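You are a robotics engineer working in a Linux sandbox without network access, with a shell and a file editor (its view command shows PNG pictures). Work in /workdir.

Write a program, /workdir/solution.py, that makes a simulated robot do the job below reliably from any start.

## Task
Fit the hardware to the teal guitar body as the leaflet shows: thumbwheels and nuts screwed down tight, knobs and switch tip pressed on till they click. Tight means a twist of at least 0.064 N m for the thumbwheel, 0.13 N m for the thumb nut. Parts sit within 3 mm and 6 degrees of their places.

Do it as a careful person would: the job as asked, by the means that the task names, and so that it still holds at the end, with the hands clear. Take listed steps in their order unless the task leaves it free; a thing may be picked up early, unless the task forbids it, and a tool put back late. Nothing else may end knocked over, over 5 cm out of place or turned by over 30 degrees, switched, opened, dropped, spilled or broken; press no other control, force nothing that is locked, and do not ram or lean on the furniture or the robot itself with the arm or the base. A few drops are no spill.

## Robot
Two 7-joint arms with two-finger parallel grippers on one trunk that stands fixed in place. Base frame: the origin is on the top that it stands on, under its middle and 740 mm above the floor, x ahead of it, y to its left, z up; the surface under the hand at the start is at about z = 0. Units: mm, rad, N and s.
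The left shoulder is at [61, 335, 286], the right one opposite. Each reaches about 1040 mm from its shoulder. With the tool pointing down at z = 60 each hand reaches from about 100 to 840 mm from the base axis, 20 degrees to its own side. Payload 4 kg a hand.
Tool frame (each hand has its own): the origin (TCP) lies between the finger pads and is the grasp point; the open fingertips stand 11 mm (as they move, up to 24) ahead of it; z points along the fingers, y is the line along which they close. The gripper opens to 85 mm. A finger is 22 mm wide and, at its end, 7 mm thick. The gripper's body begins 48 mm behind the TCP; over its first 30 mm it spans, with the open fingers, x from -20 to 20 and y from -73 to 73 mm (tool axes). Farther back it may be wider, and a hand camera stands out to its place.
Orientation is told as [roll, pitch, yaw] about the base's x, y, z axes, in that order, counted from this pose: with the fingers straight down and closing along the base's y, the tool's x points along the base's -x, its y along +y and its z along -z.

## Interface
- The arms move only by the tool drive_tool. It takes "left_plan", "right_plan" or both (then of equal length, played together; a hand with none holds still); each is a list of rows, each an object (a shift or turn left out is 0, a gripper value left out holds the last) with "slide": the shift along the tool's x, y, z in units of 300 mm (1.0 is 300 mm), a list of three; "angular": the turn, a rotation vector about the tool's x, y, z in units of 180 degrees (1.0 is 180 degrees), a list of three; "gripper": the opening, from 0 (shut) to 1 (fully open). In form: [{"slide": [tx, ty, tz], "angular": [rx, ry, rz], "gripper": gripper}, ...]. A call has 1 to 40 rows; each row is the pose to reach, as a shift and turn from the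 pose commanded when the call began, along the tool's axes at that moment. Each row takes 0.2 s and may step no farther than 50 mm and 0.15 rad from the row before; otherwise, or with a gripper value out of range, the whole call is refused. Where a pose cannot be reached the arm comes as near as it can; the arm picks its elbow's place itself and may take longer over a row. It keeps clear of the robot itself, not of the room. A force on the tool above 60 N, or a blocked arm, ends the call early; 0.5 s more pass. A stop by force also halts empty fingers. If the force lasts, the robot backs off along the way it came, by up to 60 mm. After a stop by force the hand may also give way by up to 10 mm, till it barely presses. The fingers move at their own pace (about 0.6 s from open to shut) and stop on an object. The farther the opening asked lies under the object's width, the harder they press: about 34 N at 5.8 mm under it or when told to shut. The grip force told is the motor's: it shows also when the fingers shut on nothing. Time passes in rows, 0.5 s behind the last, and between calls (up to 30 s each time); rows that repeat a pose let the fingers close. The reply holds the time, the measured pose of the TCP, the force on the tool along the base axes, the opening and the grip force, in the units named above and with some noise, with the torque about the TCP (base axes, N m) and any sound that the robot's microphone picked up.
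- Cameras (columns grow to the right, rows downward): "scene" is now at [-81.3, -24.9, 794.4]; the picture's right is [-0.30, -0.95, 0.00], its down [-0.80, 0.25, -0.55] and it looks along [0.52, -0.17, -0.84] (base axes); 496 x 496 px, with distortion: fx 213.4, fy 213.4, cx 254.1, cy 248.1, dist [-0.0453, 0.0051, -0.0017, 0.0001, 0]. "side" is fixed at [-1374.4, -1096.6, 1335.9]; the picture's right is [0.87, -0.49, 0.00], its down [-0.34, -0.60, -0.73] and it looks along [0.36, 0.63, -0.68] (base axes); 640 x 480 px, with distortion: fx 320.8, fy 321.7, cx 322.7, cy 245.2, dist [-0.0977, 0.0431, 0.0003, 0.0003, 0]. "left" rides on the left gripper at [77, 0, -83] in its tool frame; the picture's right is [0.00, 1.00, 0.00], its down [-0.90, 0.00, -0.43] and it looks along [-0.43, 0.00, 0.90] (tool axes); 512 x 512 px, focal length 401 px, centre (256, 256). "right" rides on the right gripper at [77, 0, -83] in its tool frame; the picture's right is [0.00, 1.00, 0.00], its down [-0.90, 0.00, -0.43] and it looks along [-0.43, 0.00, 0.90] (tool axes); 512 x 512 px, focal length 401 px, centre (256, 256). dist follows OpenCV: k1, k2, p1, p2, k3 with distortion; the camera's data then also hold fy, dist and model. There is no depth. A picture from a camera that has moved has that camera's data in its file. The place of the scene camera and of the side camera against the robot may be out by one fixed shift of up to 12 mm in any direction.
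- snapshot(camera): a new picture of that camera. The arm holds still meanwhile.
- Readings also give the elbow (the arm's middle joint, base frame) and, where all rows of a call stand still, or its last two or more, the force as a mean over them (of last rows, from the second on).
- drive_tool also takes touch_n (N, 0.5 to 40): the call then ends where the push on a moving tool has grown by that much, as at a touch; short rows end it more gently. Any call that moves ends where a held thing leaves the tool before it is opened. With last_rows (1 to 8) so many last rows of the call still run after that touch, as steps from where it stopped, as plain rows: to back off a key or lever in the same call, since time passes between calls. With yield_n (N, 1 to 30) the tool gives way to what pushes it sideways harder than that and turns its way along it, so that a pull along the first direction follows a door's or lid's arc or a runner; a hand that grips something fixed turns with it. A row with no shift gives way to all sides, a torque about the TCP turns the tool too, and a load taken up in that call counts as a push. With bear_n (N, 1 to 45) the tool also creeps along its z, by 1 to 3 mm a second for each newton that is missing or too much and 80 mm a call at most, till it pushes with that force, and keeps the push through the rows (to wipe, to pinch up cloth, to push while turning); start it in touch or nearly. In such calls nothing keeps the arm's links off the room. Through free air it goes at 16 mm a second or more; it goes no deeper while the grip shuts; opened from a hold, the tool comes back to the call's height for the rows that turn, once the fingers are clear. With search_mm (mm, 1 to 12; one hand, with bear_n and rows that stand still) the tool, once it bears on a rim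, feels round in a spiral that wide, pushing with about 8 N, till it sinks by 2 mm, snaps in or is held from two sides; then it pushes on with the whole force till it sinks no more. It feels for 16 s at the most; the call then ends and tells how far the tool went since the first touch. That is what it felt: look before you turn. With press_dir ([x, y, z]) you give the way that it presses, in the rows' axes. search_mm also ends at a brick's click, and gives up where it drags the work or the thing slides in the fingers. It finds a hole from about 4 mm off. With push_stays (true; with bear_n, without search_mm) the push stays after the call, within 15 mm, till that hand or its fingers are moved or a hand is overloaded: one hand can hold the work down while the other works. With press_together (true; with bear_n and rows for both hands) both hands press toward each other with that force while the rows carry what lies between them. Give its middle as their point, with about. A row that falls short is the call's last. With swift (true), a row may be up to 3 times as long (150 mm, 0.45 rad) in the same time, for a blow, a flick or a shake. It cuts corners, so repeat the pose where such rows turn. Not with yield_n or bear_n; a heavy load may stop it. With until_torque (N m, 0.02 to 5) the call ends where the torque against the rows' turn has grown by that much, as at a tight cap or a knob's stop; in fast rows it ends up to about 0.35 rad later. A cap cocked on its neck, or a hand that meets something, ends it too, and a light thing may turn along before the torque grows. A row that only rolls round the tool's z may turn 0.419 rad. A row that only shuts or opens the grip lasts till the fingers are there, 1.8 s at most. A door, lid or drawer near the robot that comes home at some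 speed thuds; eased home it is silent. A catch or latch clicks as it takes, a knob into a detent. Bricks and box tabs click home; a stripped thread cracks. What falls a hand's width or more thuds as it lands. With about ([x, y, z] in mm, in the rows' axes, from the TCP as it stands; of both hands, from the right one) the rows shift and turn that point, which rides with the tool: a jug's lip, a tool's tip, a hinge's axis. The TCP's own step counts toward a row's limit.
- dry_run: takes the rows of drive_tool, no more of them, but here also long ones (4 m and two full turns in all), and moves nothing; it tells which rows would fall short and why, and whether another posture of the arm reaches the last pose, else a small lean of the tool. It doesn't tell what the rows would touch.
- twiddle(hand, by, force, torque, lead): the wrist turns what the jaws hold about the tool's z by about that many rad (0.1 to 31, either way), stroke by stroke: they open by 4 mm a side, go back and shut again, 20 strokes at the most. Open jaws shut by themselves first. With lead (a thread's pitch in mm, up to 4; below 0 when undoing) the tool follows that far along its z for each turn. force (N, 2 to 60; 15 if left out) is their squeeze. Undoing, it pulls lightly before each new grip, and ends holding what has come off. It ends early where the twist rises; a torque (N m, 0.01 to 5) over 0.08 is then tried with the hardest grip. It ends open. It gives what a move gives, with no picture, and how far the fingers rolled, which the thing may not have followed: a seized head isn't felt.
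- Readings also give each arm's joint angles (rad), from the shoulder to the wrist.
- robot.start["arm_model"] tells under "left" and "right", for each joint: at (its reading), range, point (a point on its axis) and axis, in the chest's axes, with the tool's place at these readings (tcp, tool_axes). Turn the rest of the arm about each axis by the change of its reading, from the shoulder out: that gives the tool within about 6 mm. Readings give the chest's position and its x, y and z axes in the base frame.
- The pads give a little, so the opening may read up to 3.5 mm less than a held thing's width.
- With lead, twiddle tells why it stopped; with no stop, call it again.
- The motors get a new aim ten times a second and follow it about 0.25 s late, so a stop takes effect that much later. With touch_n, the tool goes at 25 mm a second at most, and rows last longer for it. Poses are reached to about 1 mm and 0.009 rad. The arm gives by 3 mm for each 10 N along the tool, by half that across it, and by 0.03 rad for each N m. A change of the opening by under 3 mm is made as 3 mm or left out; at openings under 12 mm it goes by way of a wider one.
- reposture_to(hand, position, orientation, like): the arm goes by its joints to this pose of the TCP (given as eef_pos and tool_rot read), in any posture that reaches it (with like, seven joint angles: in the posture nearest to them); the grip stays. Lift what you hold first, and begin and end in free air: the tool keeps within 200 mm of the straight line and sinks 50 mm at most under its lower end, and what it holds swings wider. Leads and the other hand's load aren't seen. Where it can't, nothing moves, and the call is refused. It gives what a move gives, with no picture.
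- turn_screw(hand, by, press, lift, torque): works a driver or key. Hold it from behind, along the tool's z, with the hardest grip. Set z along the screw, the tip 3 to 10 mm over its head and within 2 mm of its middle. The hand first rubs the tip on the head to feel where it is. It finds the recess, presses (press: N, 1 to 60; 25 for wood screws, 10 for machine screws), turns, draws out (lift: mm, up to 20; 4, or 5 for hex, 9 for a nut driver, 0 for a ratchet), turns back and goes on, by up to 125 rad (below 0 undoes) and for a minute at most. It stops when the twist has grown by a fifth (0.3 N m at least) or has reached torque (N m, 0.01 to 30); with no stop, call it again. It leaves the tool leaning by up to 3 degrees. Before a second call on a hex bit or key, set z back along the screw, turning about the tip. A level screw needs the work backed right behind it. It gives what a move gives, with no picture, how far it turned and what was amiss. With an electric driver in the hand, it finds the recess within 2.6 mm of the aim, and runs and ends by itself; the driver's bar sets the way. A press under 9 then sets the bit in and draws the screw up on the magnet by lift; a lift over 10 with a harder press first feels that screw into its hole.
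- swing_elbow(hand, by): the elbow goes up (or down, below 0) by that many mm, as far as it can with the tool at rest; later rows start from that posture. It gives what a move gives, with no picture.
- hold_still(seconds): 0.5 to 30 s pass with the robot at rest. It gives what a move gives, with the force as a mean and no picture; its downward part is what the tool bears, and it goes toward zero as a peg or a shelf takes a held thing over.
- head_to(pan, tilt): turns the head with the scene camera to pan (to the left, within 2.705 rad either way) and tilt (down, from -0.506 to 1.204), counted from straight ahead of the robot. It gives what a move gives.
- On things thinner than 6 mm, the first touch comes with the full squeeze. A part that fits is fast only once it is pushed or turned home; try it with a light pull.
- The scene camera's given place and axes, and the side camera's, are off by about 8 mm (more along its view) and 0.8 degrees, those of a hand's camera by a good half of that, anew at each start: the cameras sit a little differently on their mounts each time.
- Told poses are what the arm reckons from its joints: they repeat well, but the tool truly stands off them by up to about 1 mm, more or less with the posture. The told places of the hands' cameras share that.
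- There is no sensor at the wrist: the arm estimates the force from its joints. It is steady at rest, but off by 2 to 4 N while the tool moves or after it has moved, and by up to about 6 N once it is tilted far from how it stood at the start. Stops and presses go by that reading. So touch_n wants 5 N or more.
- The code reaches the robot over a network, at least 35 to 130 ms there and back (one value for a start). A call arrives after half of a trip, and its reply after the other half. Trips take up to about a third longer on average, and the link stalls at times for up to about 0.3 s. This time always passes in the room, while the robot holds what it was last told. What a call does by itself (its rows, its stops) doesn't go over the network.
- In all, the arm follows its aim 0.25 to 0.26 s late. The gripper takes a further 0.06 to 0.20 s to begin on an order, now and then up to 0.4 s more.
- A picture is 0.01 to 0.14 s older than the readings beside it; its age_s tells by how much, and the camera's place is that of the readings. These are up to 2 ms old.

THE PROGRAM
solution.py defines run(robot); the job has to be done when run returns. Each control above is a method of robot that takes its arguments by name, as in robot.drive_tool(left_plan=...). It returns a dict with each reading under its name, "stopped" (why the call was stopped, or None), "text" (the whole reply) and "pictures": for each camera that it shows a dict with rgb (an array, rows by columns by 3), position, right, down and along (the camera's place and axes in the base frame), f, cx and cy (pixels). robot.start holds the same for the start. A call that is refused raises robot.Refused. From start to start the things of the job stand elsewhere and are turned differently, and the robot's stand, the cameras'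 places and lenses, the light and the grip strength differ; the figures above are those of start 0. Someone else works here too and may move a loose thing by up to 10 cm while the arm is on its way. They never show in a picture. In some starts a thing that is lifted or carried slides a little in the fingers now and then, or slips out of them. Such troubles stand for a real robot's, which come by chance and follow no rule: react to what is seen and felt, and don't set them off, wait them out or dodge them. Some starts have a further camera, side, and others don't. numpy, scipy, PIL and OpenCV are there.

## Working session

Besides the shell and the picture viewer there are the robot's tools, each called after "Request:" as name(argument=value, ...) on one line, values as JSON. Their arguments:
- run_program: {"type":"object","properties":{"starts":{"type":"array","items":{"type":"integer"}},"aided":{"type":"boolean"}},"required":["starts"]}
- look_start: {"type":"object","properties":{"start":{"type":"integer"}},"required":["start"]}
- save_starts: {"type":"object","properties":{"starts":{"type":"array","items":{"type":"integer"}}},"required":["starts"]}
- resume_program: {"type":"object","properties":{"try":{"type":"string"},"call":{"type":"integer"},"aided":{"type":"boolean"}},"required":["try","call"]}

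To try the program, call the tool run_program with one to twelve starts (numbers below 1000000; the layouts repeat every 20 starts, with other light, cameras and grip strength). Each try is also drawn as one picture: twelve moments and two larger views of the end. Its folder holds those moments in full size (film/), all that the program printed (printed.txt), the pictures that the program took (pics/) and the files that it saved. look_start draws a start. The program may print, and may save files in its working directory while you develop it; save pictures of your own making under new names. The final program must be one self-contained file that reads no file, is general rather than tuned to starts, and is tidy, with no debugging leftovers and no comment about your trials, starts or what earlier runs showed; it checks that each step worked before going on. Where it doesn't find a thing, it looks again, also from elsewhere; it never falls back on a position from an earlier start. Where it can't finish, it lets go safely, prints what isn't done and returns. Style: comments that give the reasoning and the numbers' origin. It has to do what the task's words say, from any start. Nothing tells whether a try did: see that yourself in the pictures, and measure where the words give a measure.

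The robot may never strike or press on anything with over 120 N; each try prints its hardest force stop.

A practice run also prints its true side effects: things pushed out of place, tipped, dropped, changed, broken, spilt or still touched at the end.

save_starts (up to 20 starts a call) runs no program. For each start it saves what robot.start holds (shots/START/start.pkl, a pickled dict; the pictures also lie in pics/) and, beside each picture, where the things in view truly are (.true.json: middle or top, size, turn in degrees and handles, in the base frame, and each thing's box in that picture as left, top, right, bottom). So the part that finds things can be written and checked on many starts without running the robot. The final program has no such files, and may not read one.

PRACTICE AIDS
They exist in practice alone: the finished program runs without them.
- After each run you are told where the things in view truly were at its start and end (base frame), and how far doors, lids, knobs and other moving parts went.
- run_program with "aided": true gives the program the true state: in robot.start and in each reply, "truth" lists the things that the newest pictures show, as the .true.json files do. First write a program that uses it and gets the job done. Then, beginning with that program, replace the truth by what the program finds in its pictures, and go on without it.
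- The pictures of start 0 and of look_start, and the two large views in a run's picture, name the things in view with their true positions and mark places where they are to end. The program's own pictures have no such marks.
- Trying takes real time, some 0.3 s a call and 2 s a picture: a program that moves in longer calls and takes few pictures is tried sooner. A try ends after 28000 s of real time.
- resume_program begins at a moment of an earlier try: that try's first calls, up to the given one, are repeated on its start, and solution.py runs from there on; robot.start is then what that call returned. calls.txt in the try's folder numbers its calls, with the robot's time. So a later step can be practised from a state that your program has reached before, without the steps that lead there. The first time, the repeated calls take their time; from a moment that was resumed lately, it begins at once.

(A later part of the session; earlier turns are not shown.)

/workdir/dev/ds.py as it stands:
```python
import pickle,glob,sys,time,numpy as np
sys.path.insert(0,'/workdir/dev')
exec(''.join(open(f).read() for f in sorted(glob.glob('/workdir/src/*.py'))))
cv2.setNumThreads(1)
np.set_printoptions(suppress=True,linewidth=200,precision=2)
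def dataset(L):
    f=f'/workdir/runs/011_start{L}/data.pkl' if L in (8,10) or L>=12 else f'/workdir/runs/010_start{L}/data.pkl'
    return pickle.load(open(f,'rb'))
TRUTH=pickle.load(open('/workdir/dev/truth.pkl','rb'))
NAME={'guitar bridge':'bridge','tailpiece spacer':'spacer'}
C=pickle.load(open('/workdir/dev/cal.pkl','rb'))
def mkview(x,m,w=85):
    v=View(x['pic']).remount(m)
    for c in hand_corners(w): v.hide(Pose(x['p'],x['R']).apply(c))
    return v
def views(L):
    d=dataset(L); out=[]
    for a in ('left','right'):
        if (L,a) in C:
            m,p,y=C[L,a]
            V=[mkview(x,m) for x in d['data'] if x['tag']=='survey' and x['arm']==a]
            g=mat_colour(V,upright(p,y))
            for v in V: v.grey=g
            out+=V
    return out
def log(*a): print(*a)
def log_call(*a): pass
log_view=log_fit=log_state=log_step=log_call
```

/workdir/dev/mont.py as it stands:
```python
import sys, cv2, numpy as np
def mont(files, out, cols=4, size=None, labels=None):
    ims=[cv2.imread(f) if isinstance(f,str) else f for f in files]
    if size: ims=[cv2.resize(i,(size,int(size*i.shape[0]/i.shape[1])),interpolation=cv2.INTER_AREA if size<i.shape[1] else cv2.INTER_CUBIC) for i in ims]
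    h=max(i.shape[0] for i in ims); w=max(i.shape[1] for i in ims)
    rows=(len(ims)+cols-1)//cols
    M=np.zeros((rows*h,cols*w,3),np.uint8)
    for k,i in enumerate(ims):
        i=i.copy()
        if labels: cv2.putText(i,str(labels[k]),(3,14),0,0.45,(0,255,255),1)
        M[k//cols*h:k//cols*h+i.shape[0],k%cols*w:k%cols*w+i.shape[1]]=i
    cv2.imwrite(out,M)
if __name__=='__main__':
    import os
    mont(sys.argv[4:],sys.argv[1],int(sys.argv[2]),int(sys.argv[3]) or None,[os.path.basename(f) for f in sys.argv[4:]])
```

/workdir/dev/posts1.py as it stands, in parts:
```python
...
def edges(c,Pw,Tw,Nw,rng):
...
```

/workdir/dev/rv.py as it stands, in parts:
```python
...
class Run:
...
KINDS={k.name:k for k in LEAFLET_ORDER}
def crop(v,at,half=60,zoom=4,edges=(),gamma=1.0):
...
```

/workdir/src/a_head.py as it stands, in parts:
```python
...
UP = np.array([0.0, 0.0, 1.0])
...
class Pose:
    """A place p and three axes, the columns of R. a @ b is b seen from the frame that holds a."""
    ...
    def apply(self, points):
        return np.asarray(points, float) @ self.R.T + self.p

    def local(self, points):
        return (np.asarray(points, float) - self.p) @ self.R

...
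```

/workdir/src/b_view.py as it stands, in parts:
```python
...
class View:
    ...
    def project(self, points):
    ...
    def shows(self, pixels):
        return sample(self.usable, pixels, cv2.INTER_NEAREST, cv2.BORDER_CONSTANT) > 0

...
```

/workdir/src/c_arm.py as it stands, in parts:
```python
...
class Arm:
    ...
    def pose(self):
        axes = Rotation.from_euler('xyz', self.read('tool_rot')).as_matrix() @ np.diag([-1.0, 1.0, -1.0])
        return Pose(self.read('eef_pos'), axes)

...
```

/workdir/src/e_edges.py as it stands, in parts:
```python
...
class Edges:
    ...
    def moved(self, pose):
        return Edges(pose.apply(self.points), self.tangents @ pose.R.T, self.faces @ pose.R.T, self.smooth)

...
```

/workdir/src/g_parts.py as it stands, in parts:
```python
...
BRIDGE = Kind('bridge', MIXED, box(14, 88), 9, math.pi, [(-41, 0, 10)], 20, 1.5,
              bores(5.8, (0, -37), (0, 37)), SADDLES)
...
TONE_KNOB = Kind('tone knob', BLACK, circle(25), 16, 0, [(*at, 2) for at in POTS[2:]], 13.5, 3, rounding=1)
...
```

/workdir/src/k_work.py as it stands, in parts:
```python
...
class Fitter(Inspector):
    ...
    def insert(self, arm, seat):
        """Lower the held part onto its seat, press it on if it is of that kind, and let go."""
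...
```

View /workdir/dev/v/m.png

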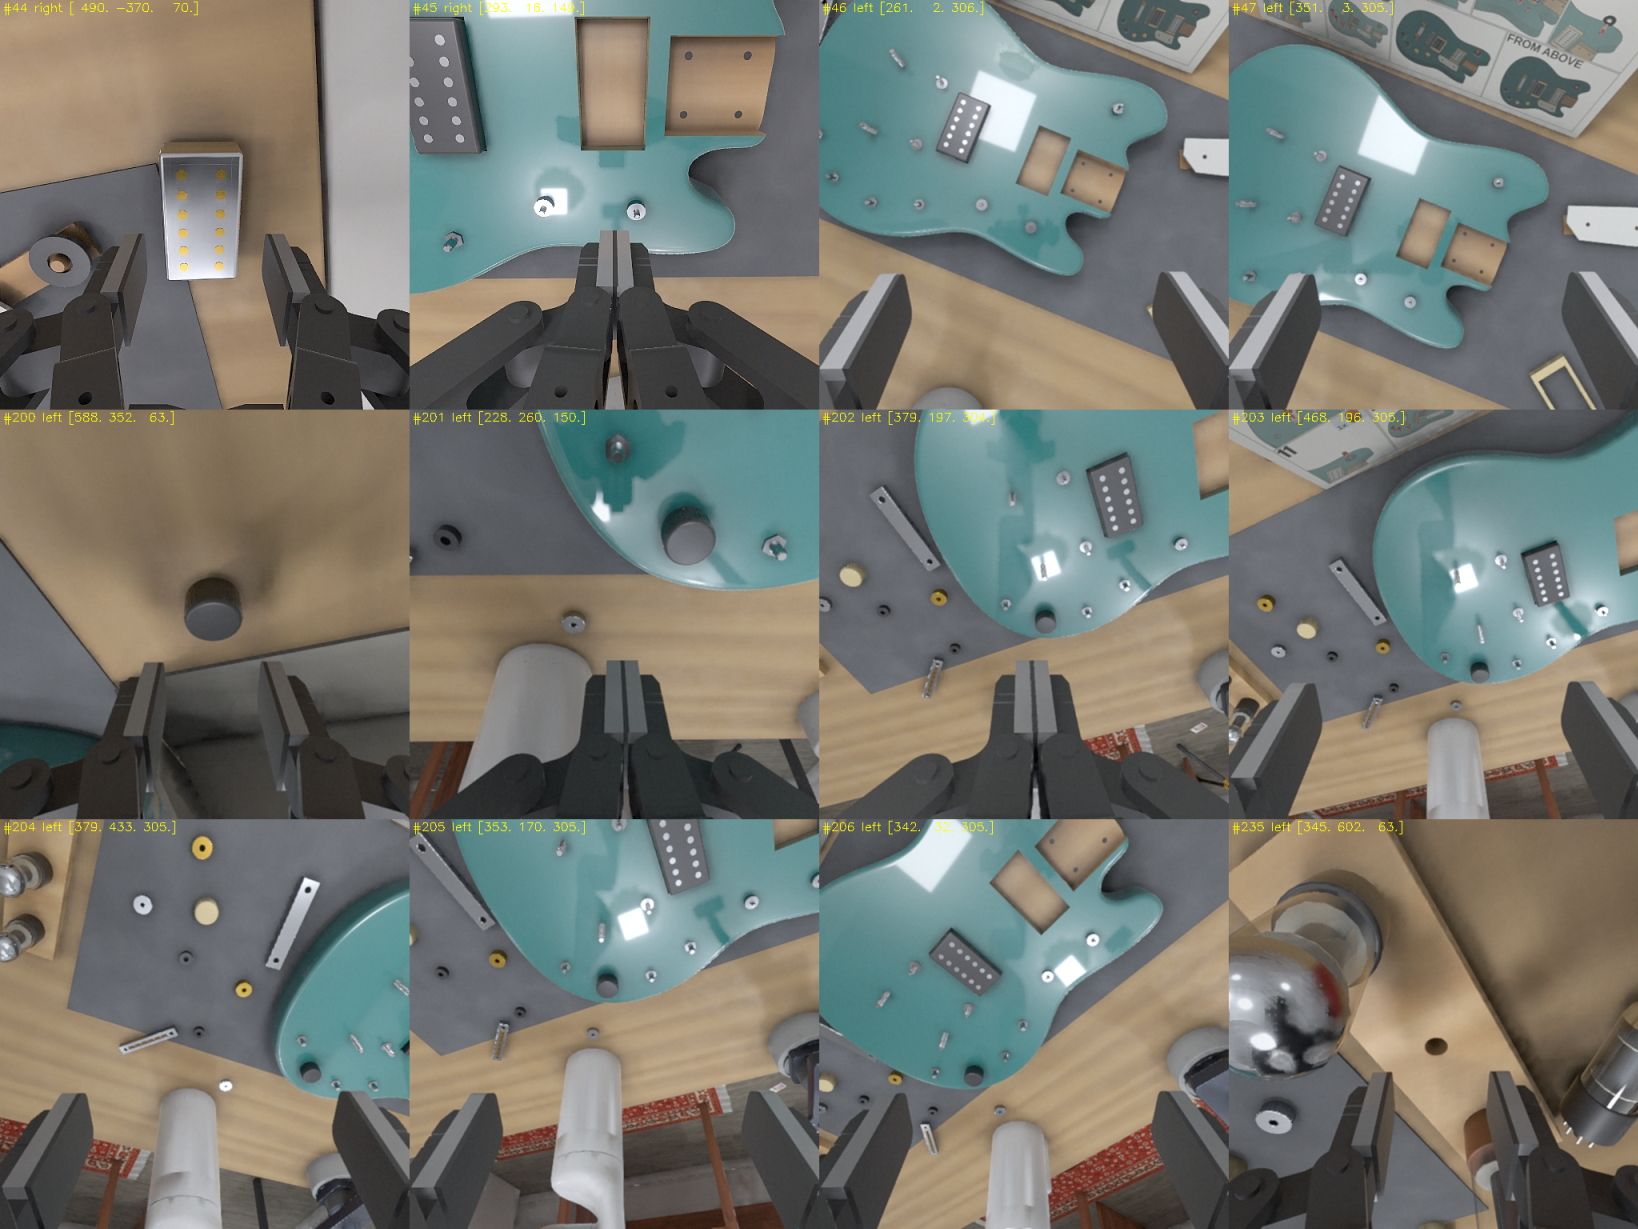

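```bash
cd /workdir; cat > dev/t_near.py <<'EOF'
import sys; sys.path.insert(0,'/workdir/dev')
from rv import *
R=Run(sys.argv[1]); p=np.array([float(a) for a in sys.argv[2:5]]); lo,hi=int(sys.argv[5]),int(sys.argv[6])
c=[]
for n,m in R.meta.items():
    if lo<=n<=hi:
        q=Pose(*m['told']).local(p)
        if q[2]>0 and abs(q[0]/q[2])<.58 and -.58<q[1]/q[2]<.3: c.append((np.linalg.norm(q),n))
ns=[n for _,n in sorted(c)[:int(sys.argv[7]) if len(sys.argv)>7 else 4]]; print(ns)
ims=[crop(R[n],p,130,2,gamma=.75) for n in ns]
w=min(3,len(ims)); ims+=[ims[0]*0]*(-len(ims)%w)
cv2.imwrite('/workdir/dev/v/'+(sys.argv[8] if len(sys.argv)>8 else 'm')+'.png',np.vstack([np.hstack(ims[k:k+w]) for k in range(0,len(ims),w)]))
EOF
python dev/t_near.py 014_start17 489 -468 11 46 90 3 a; python dev/t_near.py 014_start17 580 370 8 201 236 3 b;  python dev/t_near.py 014_start17 343 602 20 1 234 3 c; python -c "
import cv2,numpy as np
I=[cv2.imread(f'/workdir/dev/v/{k}.png') for k in 'abc']; W=max(i.shape[1] for i in I)
cv2.imwrite('/workdir/dev/v/m.png',np.vstack([np.pad(i,((0,0),(0,W-i.shape[1]),(0,0))) for i in I]))"
```

```text
[81, 55, 87]
[216]
[234, 167, 93]
```

View /workdir/dev/v/m.png

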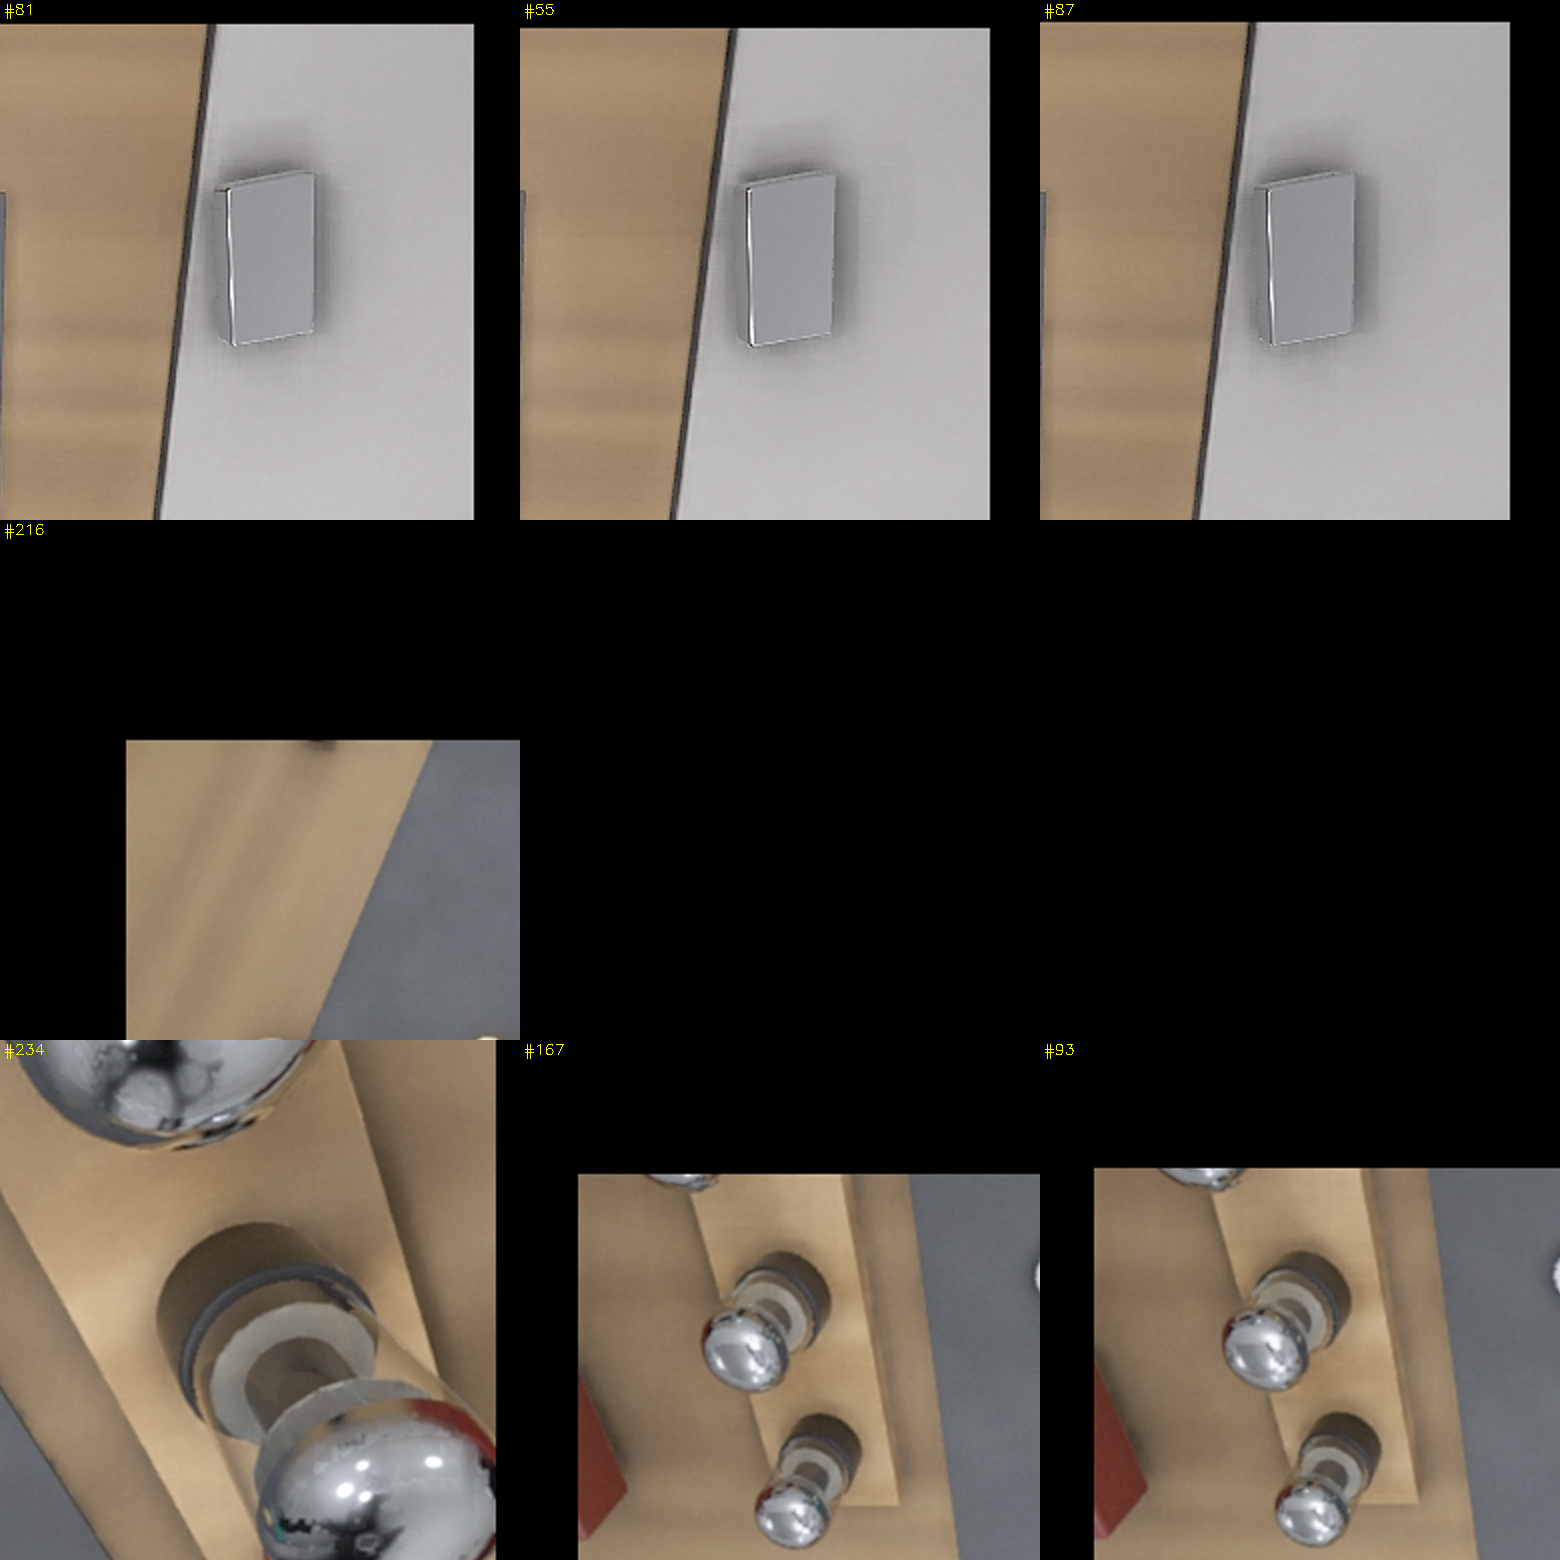

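View /workdir/runs/014_start17/film.png

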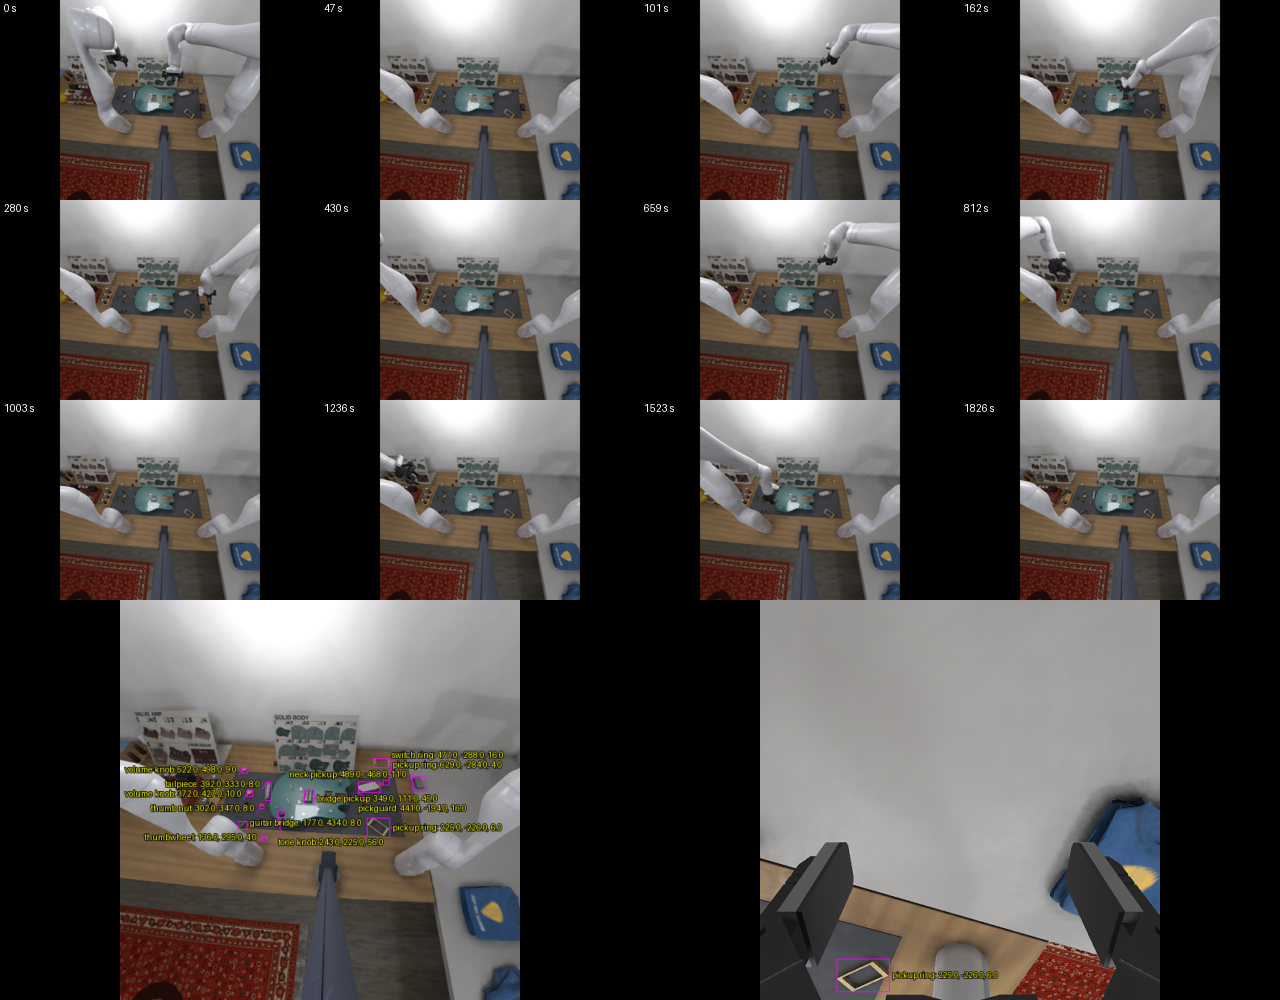

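```bash
cd /workdir; grep -hE 'bridge (at|off)|held bridge|loose bridge|seat bridge' runs/012_start*/log.txt | grep -v pickup | cut -c1-150; grep -lE 'seat bridge off' runs/012_start*/log.txt; cat > dev/t_k.py <<'EOF'
import sys; sys.path.insert(0,'/workdir/dev')
from rv import *
R=Run('014_start13'); ims=[]
for ns in ([70,71],[62,63]):
    f=[f for f in R.fits if f[0]==ns][-1]; pose=Pose(f[1],f[2]); true=Pose([*f[1][:2],2])
    for n in ns: ims.append(crop(R[n],pose.p+8*UP,50,4,[TONE_KNOB.edges.moved(pose),TONE_KNOB.edges.moved(true)],.7))
cv2.imwrite('/workdir/dev/v/m.png',np.hstack(ims))
EOF
python dev/t_k.py
```

```text
   929 #57 loose bridge at [348.89 248.07   5.79] off [-2.15 -0.98 -0.71] 0.0 match [0.82 0.79] paint 1.0
   954 #59 held bridge [ 0.25 -0.17  0.14] [-0.    0.03  0.26] [0.69] | free [-2.45 -0.26  2.77] [ 0.01 -0.22 -0.08] [0.7]
   981 #61 seat bridge off [-0.   -0.64  0.73] tilt 1.2 yaw 0.6 match [0.8  0.75]
runs/012_start5/log.txt
```

View /workdir/dev/v/m.png

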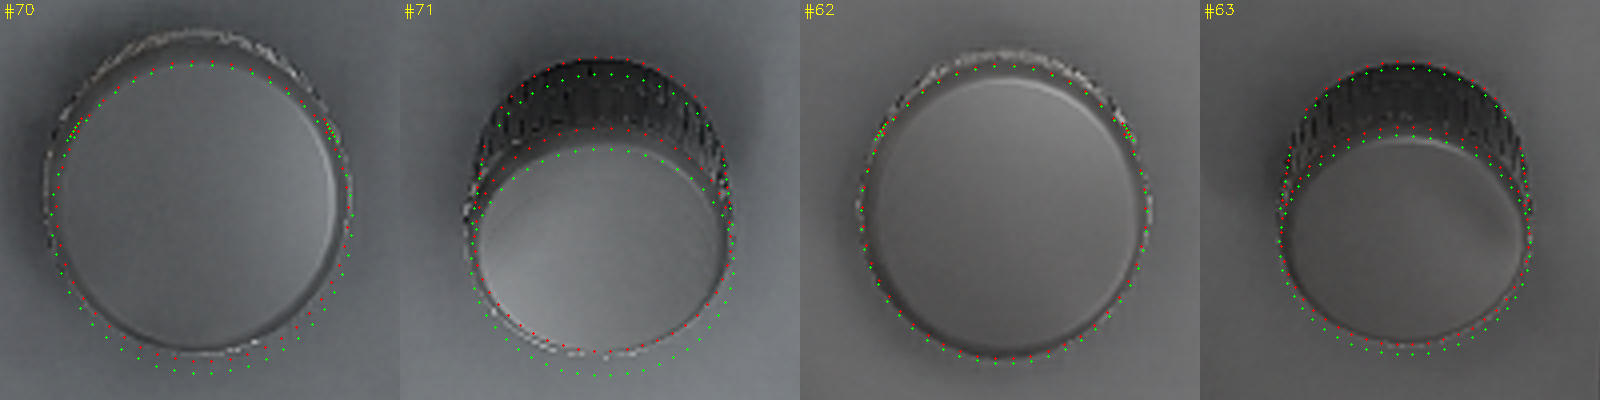

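```bash
cd /workdir; cat > dev/t_k.py <<'EOF'
import sys; sys.path.insert(0,'/workdir/dev')
from rv import *
R=Run('012_start5'); ims=[]
f=[f for f in R.fits if f[0]==[60,61]][-1]; pose=Pose(f[1],f[2])
for n in range(60,80):
    v=R[n]
    if v.shows(v.project(pose.p[None]))[0] and np.linalg.norm(v.camera.p-pose.p)<260: ims.append(crop(v,pose.p+8*UP,130,2,[BRIDGE.edges.moved(pose)],.7))
cv2.imwrite('/workdir/dev/v/m.png',np.vstack([np.hstack(ims[:3]),np.hstack(ims[3:6])]))
EOF
python dev/t_k.py; grep -hE 'searched|lowered|TROUBLE' runs/014_start{8,5,19}/log.txt | cut -c1-130
```

```text
   317 #37 lowered [ -0.11   0.37 -11.48] 0.15 depth 11.48 force [1.1 2.4 4.3] lift 4.1
   390 #43 lowered [  0.41  -0.3  -10.7 ] 0.14 depth 10.71 force [0.2 1.6 4.9] lift 6.1
   409 #43 searched [ -0.79  -1.1  -10.8 ] depth 10.81 force [ 1.9 -1.5  5.7]
   576 #57 lowered [-0.14 -0.58 -8.47] 0.38 depth 8.47 force [-0.1 -1.7  2.6] lift 3.3
   650 #63 lowered [ -0.16   0.1  -11.4 ] 0.27 depth 11.4 force [-0.1  1.1  4.1] lift 3.8
   740 #71 lowered [ 0.45  0.15 -3.15] 0.44 depth 3.15 force [ 0.4 -0.3  0.9] lift -0.4
   748 #71 searched [ -0.55  -1.75 -12.85] depth 12.85 force [1.5 1.2 1. ]
   309 #37 lowered [  0.02  -0.17 -11.97] 0.32 depth 11.97 force [-3.   0.5  1.3] lift 0.0
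   366 #43 lowered [  0.21  -0.02 -10.56] 0.29 depth 10.56 force [-4.3  2.8  5.9] lift 5.4
   375 #43 searched [ -1.29   0.38 -10.16] depth 10.16 force [-1.4  0.5  2.3]
   387 #45 TROUBLE neither hand gets to [173. 366.  59.]
   394 #45 TROUBLE neither hand gets to [173. 366.  59.]
   397 #45 TROUBLE neither hand gets to [173. 366.  59.]
   400 #45 TROUBLE neither hand gets to [173. 366.  59.]
   402 #45 TROUBLE neither hand gets to [173. 366.  59.]
   404 #45 TROUBLE neither hand gets to [173. 366.  59.]
   406 #45 TROUBLE neither hand gets to [173. 366.  59.]
   409 #45 TROUBLE neither hand gets to [173. 366.  59.]
   467 #51 lowered [ 0.12 -0.05  1.34] 0.1 depth -1.34 force [-4.2  0.2  1.9] lift 0.0
   474 #51 searched [ 0.42 -1.75 -6.76] depth 6.77 force [-2.5  1.   1.8]
   543 #59 lowered [ 0.68 -0.33 -9.19] 0.32 depth 9.19 force [-3.1  1.4  2.7] lift 0.0
   301 #37 lowered [ -0.15   0.35 -10.92] 0.41 depth 10.92 force [ 0.1 -0.3  4.4] lift 3.8
   355 #43 lowered [ 0.29 -0.15 -3.84] 0.18 depth 3.84 force [ 0.  -1.1  2.3] lift 0.6
   367 #43 searched [ -3.01   1.25 -10.24] depth 10.24 force [-0.4 -0.5  2.9]
   539 #57 lowered [ 0.49 -0.73 -7.47] 0.62 depth 7.47 force [ 2.2 -2.5  3. ] lift 1.2
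   602 #65 lowered [-0.22 -0.06  1.03] 0.41 depth -1.05 force [1.  0.1 2.5] lift 0.0
   611 #65 searched [ 1.88 -1.06 -9.37] depth 9.36 force [-1.1  0.2  3.3]
   692 #73 lowered [-0.49  0.48 -4.37] 0.42 depth 4.33 force [-1.   1.1  1.1] lift 0.1
   703 #73 searched [ 1.61  1.88 -9.07] depth 9.08 force [ 1.2 -1.1  3.8]Traceback (most recent call last):
  File "/workdir/dev/t_k.py", line 6, in <module>
    v=R[n]
      ~^^^
  File "/workdir/dev/rv.py", line 25, in __getitem__
    m=s.meta[n]; p,R=m['told']
      ~~~~~~^^^
KeyError: 62
```

View /workdir/dev/v/m.png

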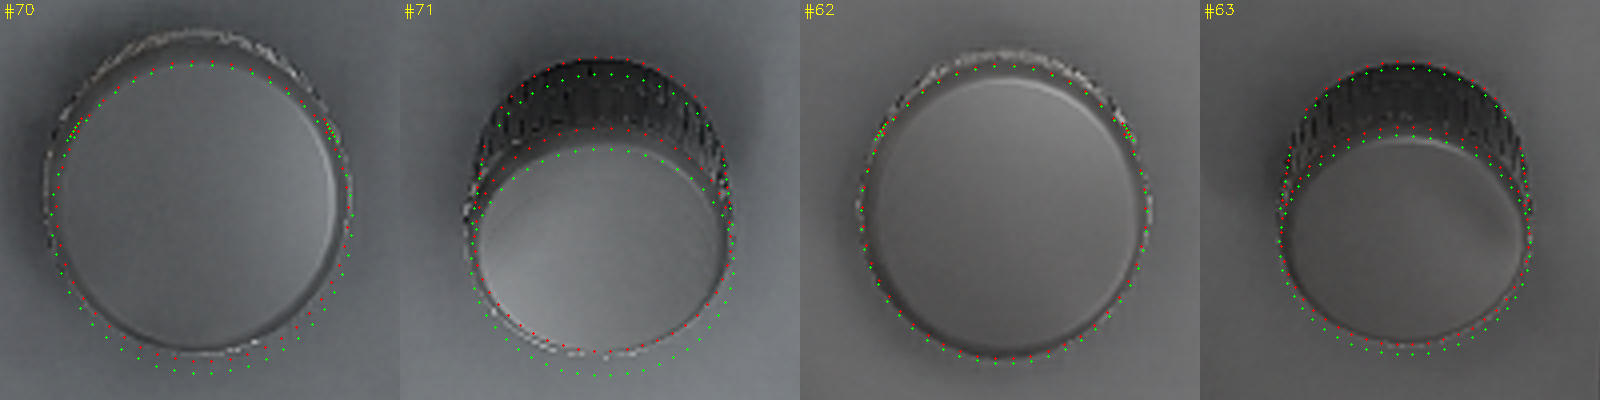

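```bash
cd /workdir; cat > dev/t_k.py <<'EOF'
import sys; sys.path.insert(0,'/workdir/dev')
from rv import *
R=Run('012_start5'); ims=[]
f=[f for f in R.fits if f[0]==[60,61]][-1]; pose=Pose(f[1],f[2])
for n in (60,61): ims.append(crop(R[n],pose.p+8*UP,130,3,[BRIDGE.edges.moved(pose)],.7))
ims.append(crop(R[59],R[59].tool.apply([15,0,18]),130,3,[],.7))
cv2.imwrite('/workdir/dev/v/m.png',np.hstack(ims))
EOF
python dev/t_k.py; grep -E 'held|loose|lowered|searched|body off|seat' runs/014_start19/log.txt | tail -16 | cut -c1-150
```

```text
   596 #65 body off [ 0.04 -0.09 -0.08] -0.05 match [0.53 0.64] points 606
   602 #65 lowered [-0.22 -0.06  1.03] 0.41 depth -1.05 force [1.  0.1 2.5] lift 0.0
   609 #65        drive_tool {'bear_n': 10, 'press_dir': [0.3773244308770933, -8.622245255922308e-09, 0.9260811378401341], 'search_mm': 4} -> stopped 
   611 #65 searched [ 1.88 -1.06 -9.37] depth 9.36 force [-1.1  0.2  3.3]
   628 #67 body off [ 0.1  -0.07  0.26] 0.06 match [0.44 0.65] points 475
   628 #67 seat tone knob off [-0.2   0.02 -0.7 ] angle 0.0 match [0.76 0.76]
   657 #69 loose tone knob at [199.5  406.82  11.77] off [0.24 2.94 1.99] -0.01 match 0.61 paint 1.0
   675 #71 held tone knob [-0.14 -0.51 -0.11] [-0.   -0.02  0.  ] [0.37] | [ 0.39 -0.82  2.34] [ -0.   -27.41  -0.  ] [0.66] |
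   675 #71 body off [-0.41 -0.84  0.17] 0.2 match [0.74 0.23] points 659
   685 #73 held tone knob [-0.16  0.1  -0.13] [-0.   -0.08 -0.  ] [0.57] | [  7.75   0.56 -14.58] [ 0.   24.56 -0.  ] [0.31] |
   685 #73 body off [0.32 0.21 0.65] -0.22 match [0.74 0.36] points 717
   692 #73 lowered [-0.49  0.48 -4.37] 0.42 depth 4.33 force [-1.   1.1  1.1] lift 0.1
   702 #73        drive_tool {'bear_n': 10, 'press_dir': [-0.5306579961502677, 3.1457464816855557e-09, 0.8475860375925159], 'search_mm': 4} -> stopped
   703 #73 searched [ 1.61  1.88 -9.07] depth 9.08 force [ 1.2 -1.1  3.8]
   722 #75 body off [-0.5   0.09  0.33] 0.2 match [0.73 0.54] points 673
   722 #75 seat tone knob off [ 0.23  0.27 -0.68] angle 0.0 match [0.86 0.85]
```

View /workdir/dev/v/m.png

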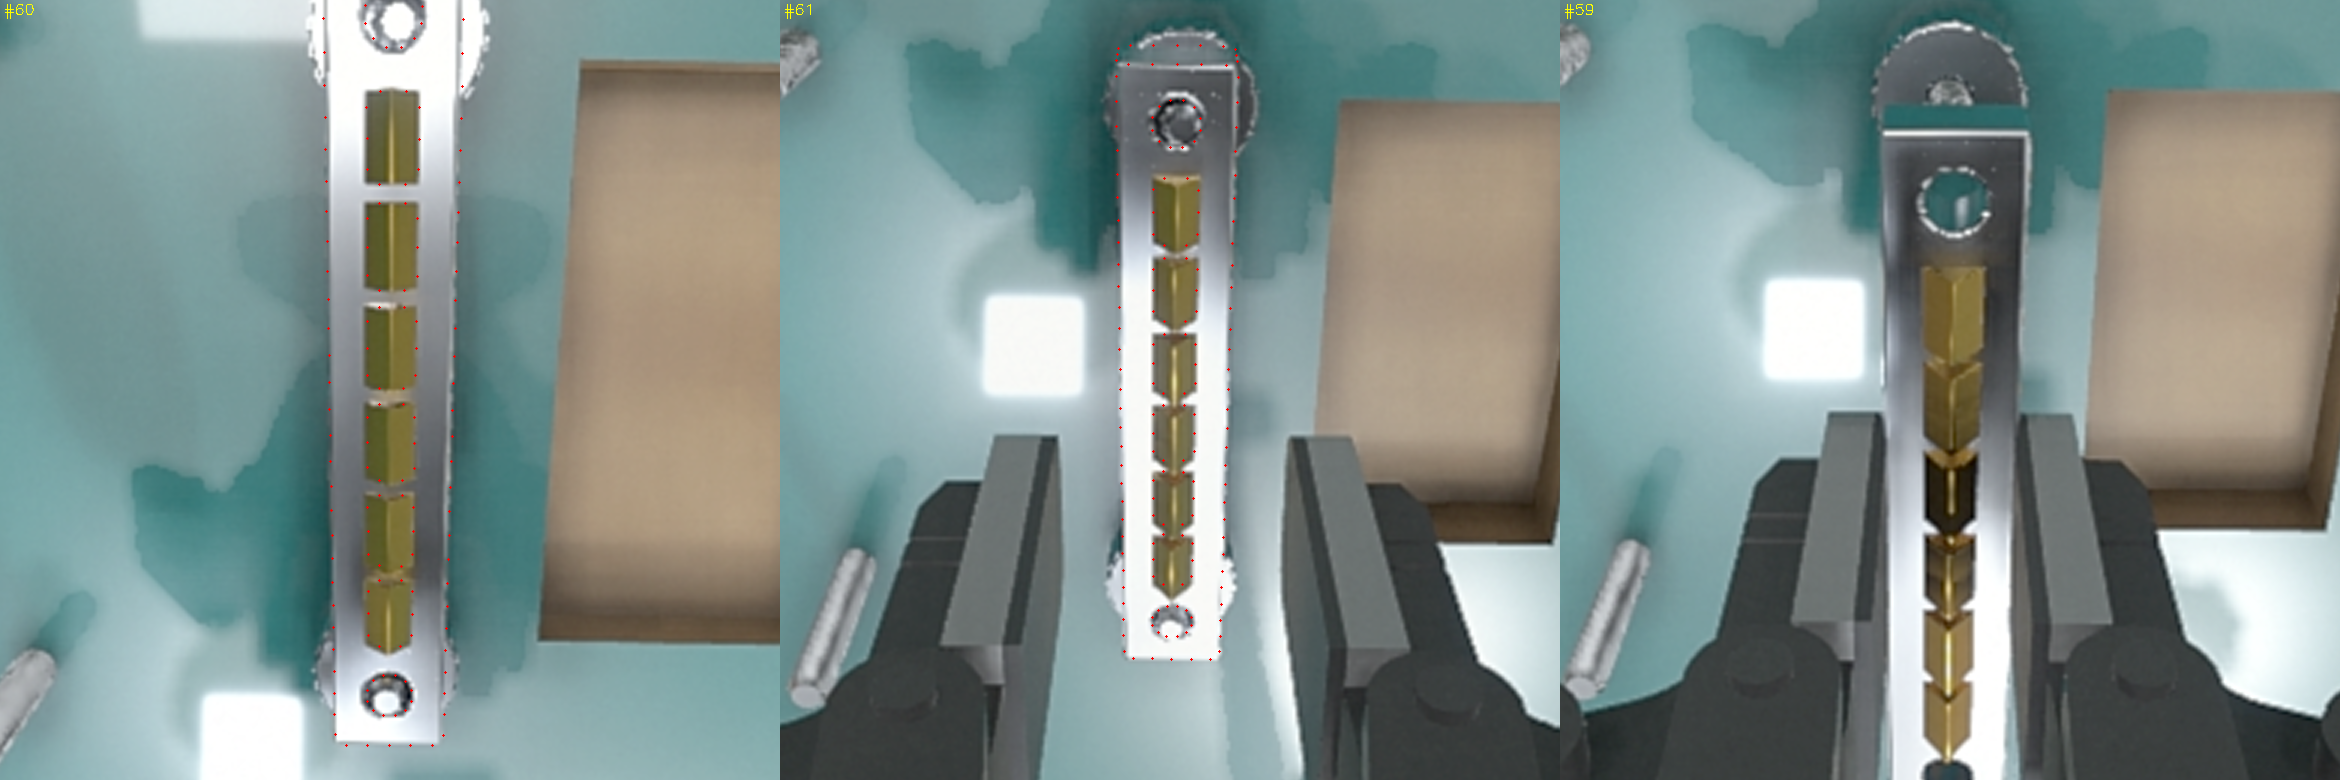

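```bash
cd /workdir; grep -E '#(6[5-9]|7[0-3]) ' runs/014_start19/log.txt | grep -vE 'drive_tool|hole' | cut -c1-150 | tail -14;  cat > dev/t_f.py <<'EOF'
"""t_f.py run n n ...: the logged fits that end at these pictures."""
import sys; sys.path.insert(0,'/workdir/dev')
from rv import *
R=Run(sys.argv[1]); ims=[]
for last in sys.argv[2:]:
    f=[f for f in R.fits if f[0][-1]==int(last)][-1]; pose=Pose(f[1],f[2]); k=KINDS[f[3]]
    for n in f[0]:
        v=R[n]; h=int(np.clip(1.5*401*(k.radius+4)/np.linalg.norm(v.camera.p-pose.p),50,200))
        ims.append(cv2.resize(crop(v,pose.apply(UP*k.height/2),h,max(2,200//h),[k.edges.moved(pose)],.7),(400,400)))
w=min(4,len(ims)); ims+=[ims[0]*0]*(-len(ims)%w)
cv2.imwrite('/workdir/dev/v/m.png',np.vstack([np.hstack(ims[k:k+w]) for k in range(0,len(ims),w)]))
EOF
python dev/t_f.py 014_start19 63 65 69 71 73
```

```text
   636 #67    no way right [199.86 348.08 104.83]
   657 #69       wider [1.61 2.4  2.78] [12.56 -4.29 -0.25] [0.59 0.49] [0.72 0.5 ]
   657 #69 loose tone knob at [199.5  406.82  11.77] off [0.24 2.94 1.99] -0.01 match 0.61 paint 1.0
   662 #69 down -0.36 [ 0.33  0.01 -0.36] lift 0.2
   664 #69 shut 24.3 of 25.22 moved [ 0.33  0.01 -0.46] lift 0.5
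   675 #71 held tone knob [-0.14 -0.51 -0.11] [-0.   -0.02  0.  ] [0.37] | [ 0.39 -0.82  2.34] [ -0.   -27.41  -0.  ] [0.66] |
   675 #71 body off [-0.41 -0.84  0.17] 0.2 match [0.74 0.23] points 659
   685 #73 held tone knob [-0.16  0.1  -0.13] [-0.   -0.08 -0.  ] [0.57] | [  7.75   0.56 -14.58] [ 0.   24.56 -0.  ] [0.31] |
   685 #73 body off [0.32 0.21 0.65] -0.22 match [0.74 0.36] points 717
   689 #73 above [0.11 0.28 3.33] 0.43 depth wanted 8.3
   692 #73 lowered [-0.49  0.48 -4.37] 0.42 depth 4.33 force [-1.   1.1  1.1] lift 0.1
   703 #73 searched [ 1.61  1.88 -9.07] depth 9.08 force [ 1.2 -1.1  3.8]
   706 #73 pressed 19 depth 11.13 True
   711 #73 eased depth 11.14 lift 2.6
```

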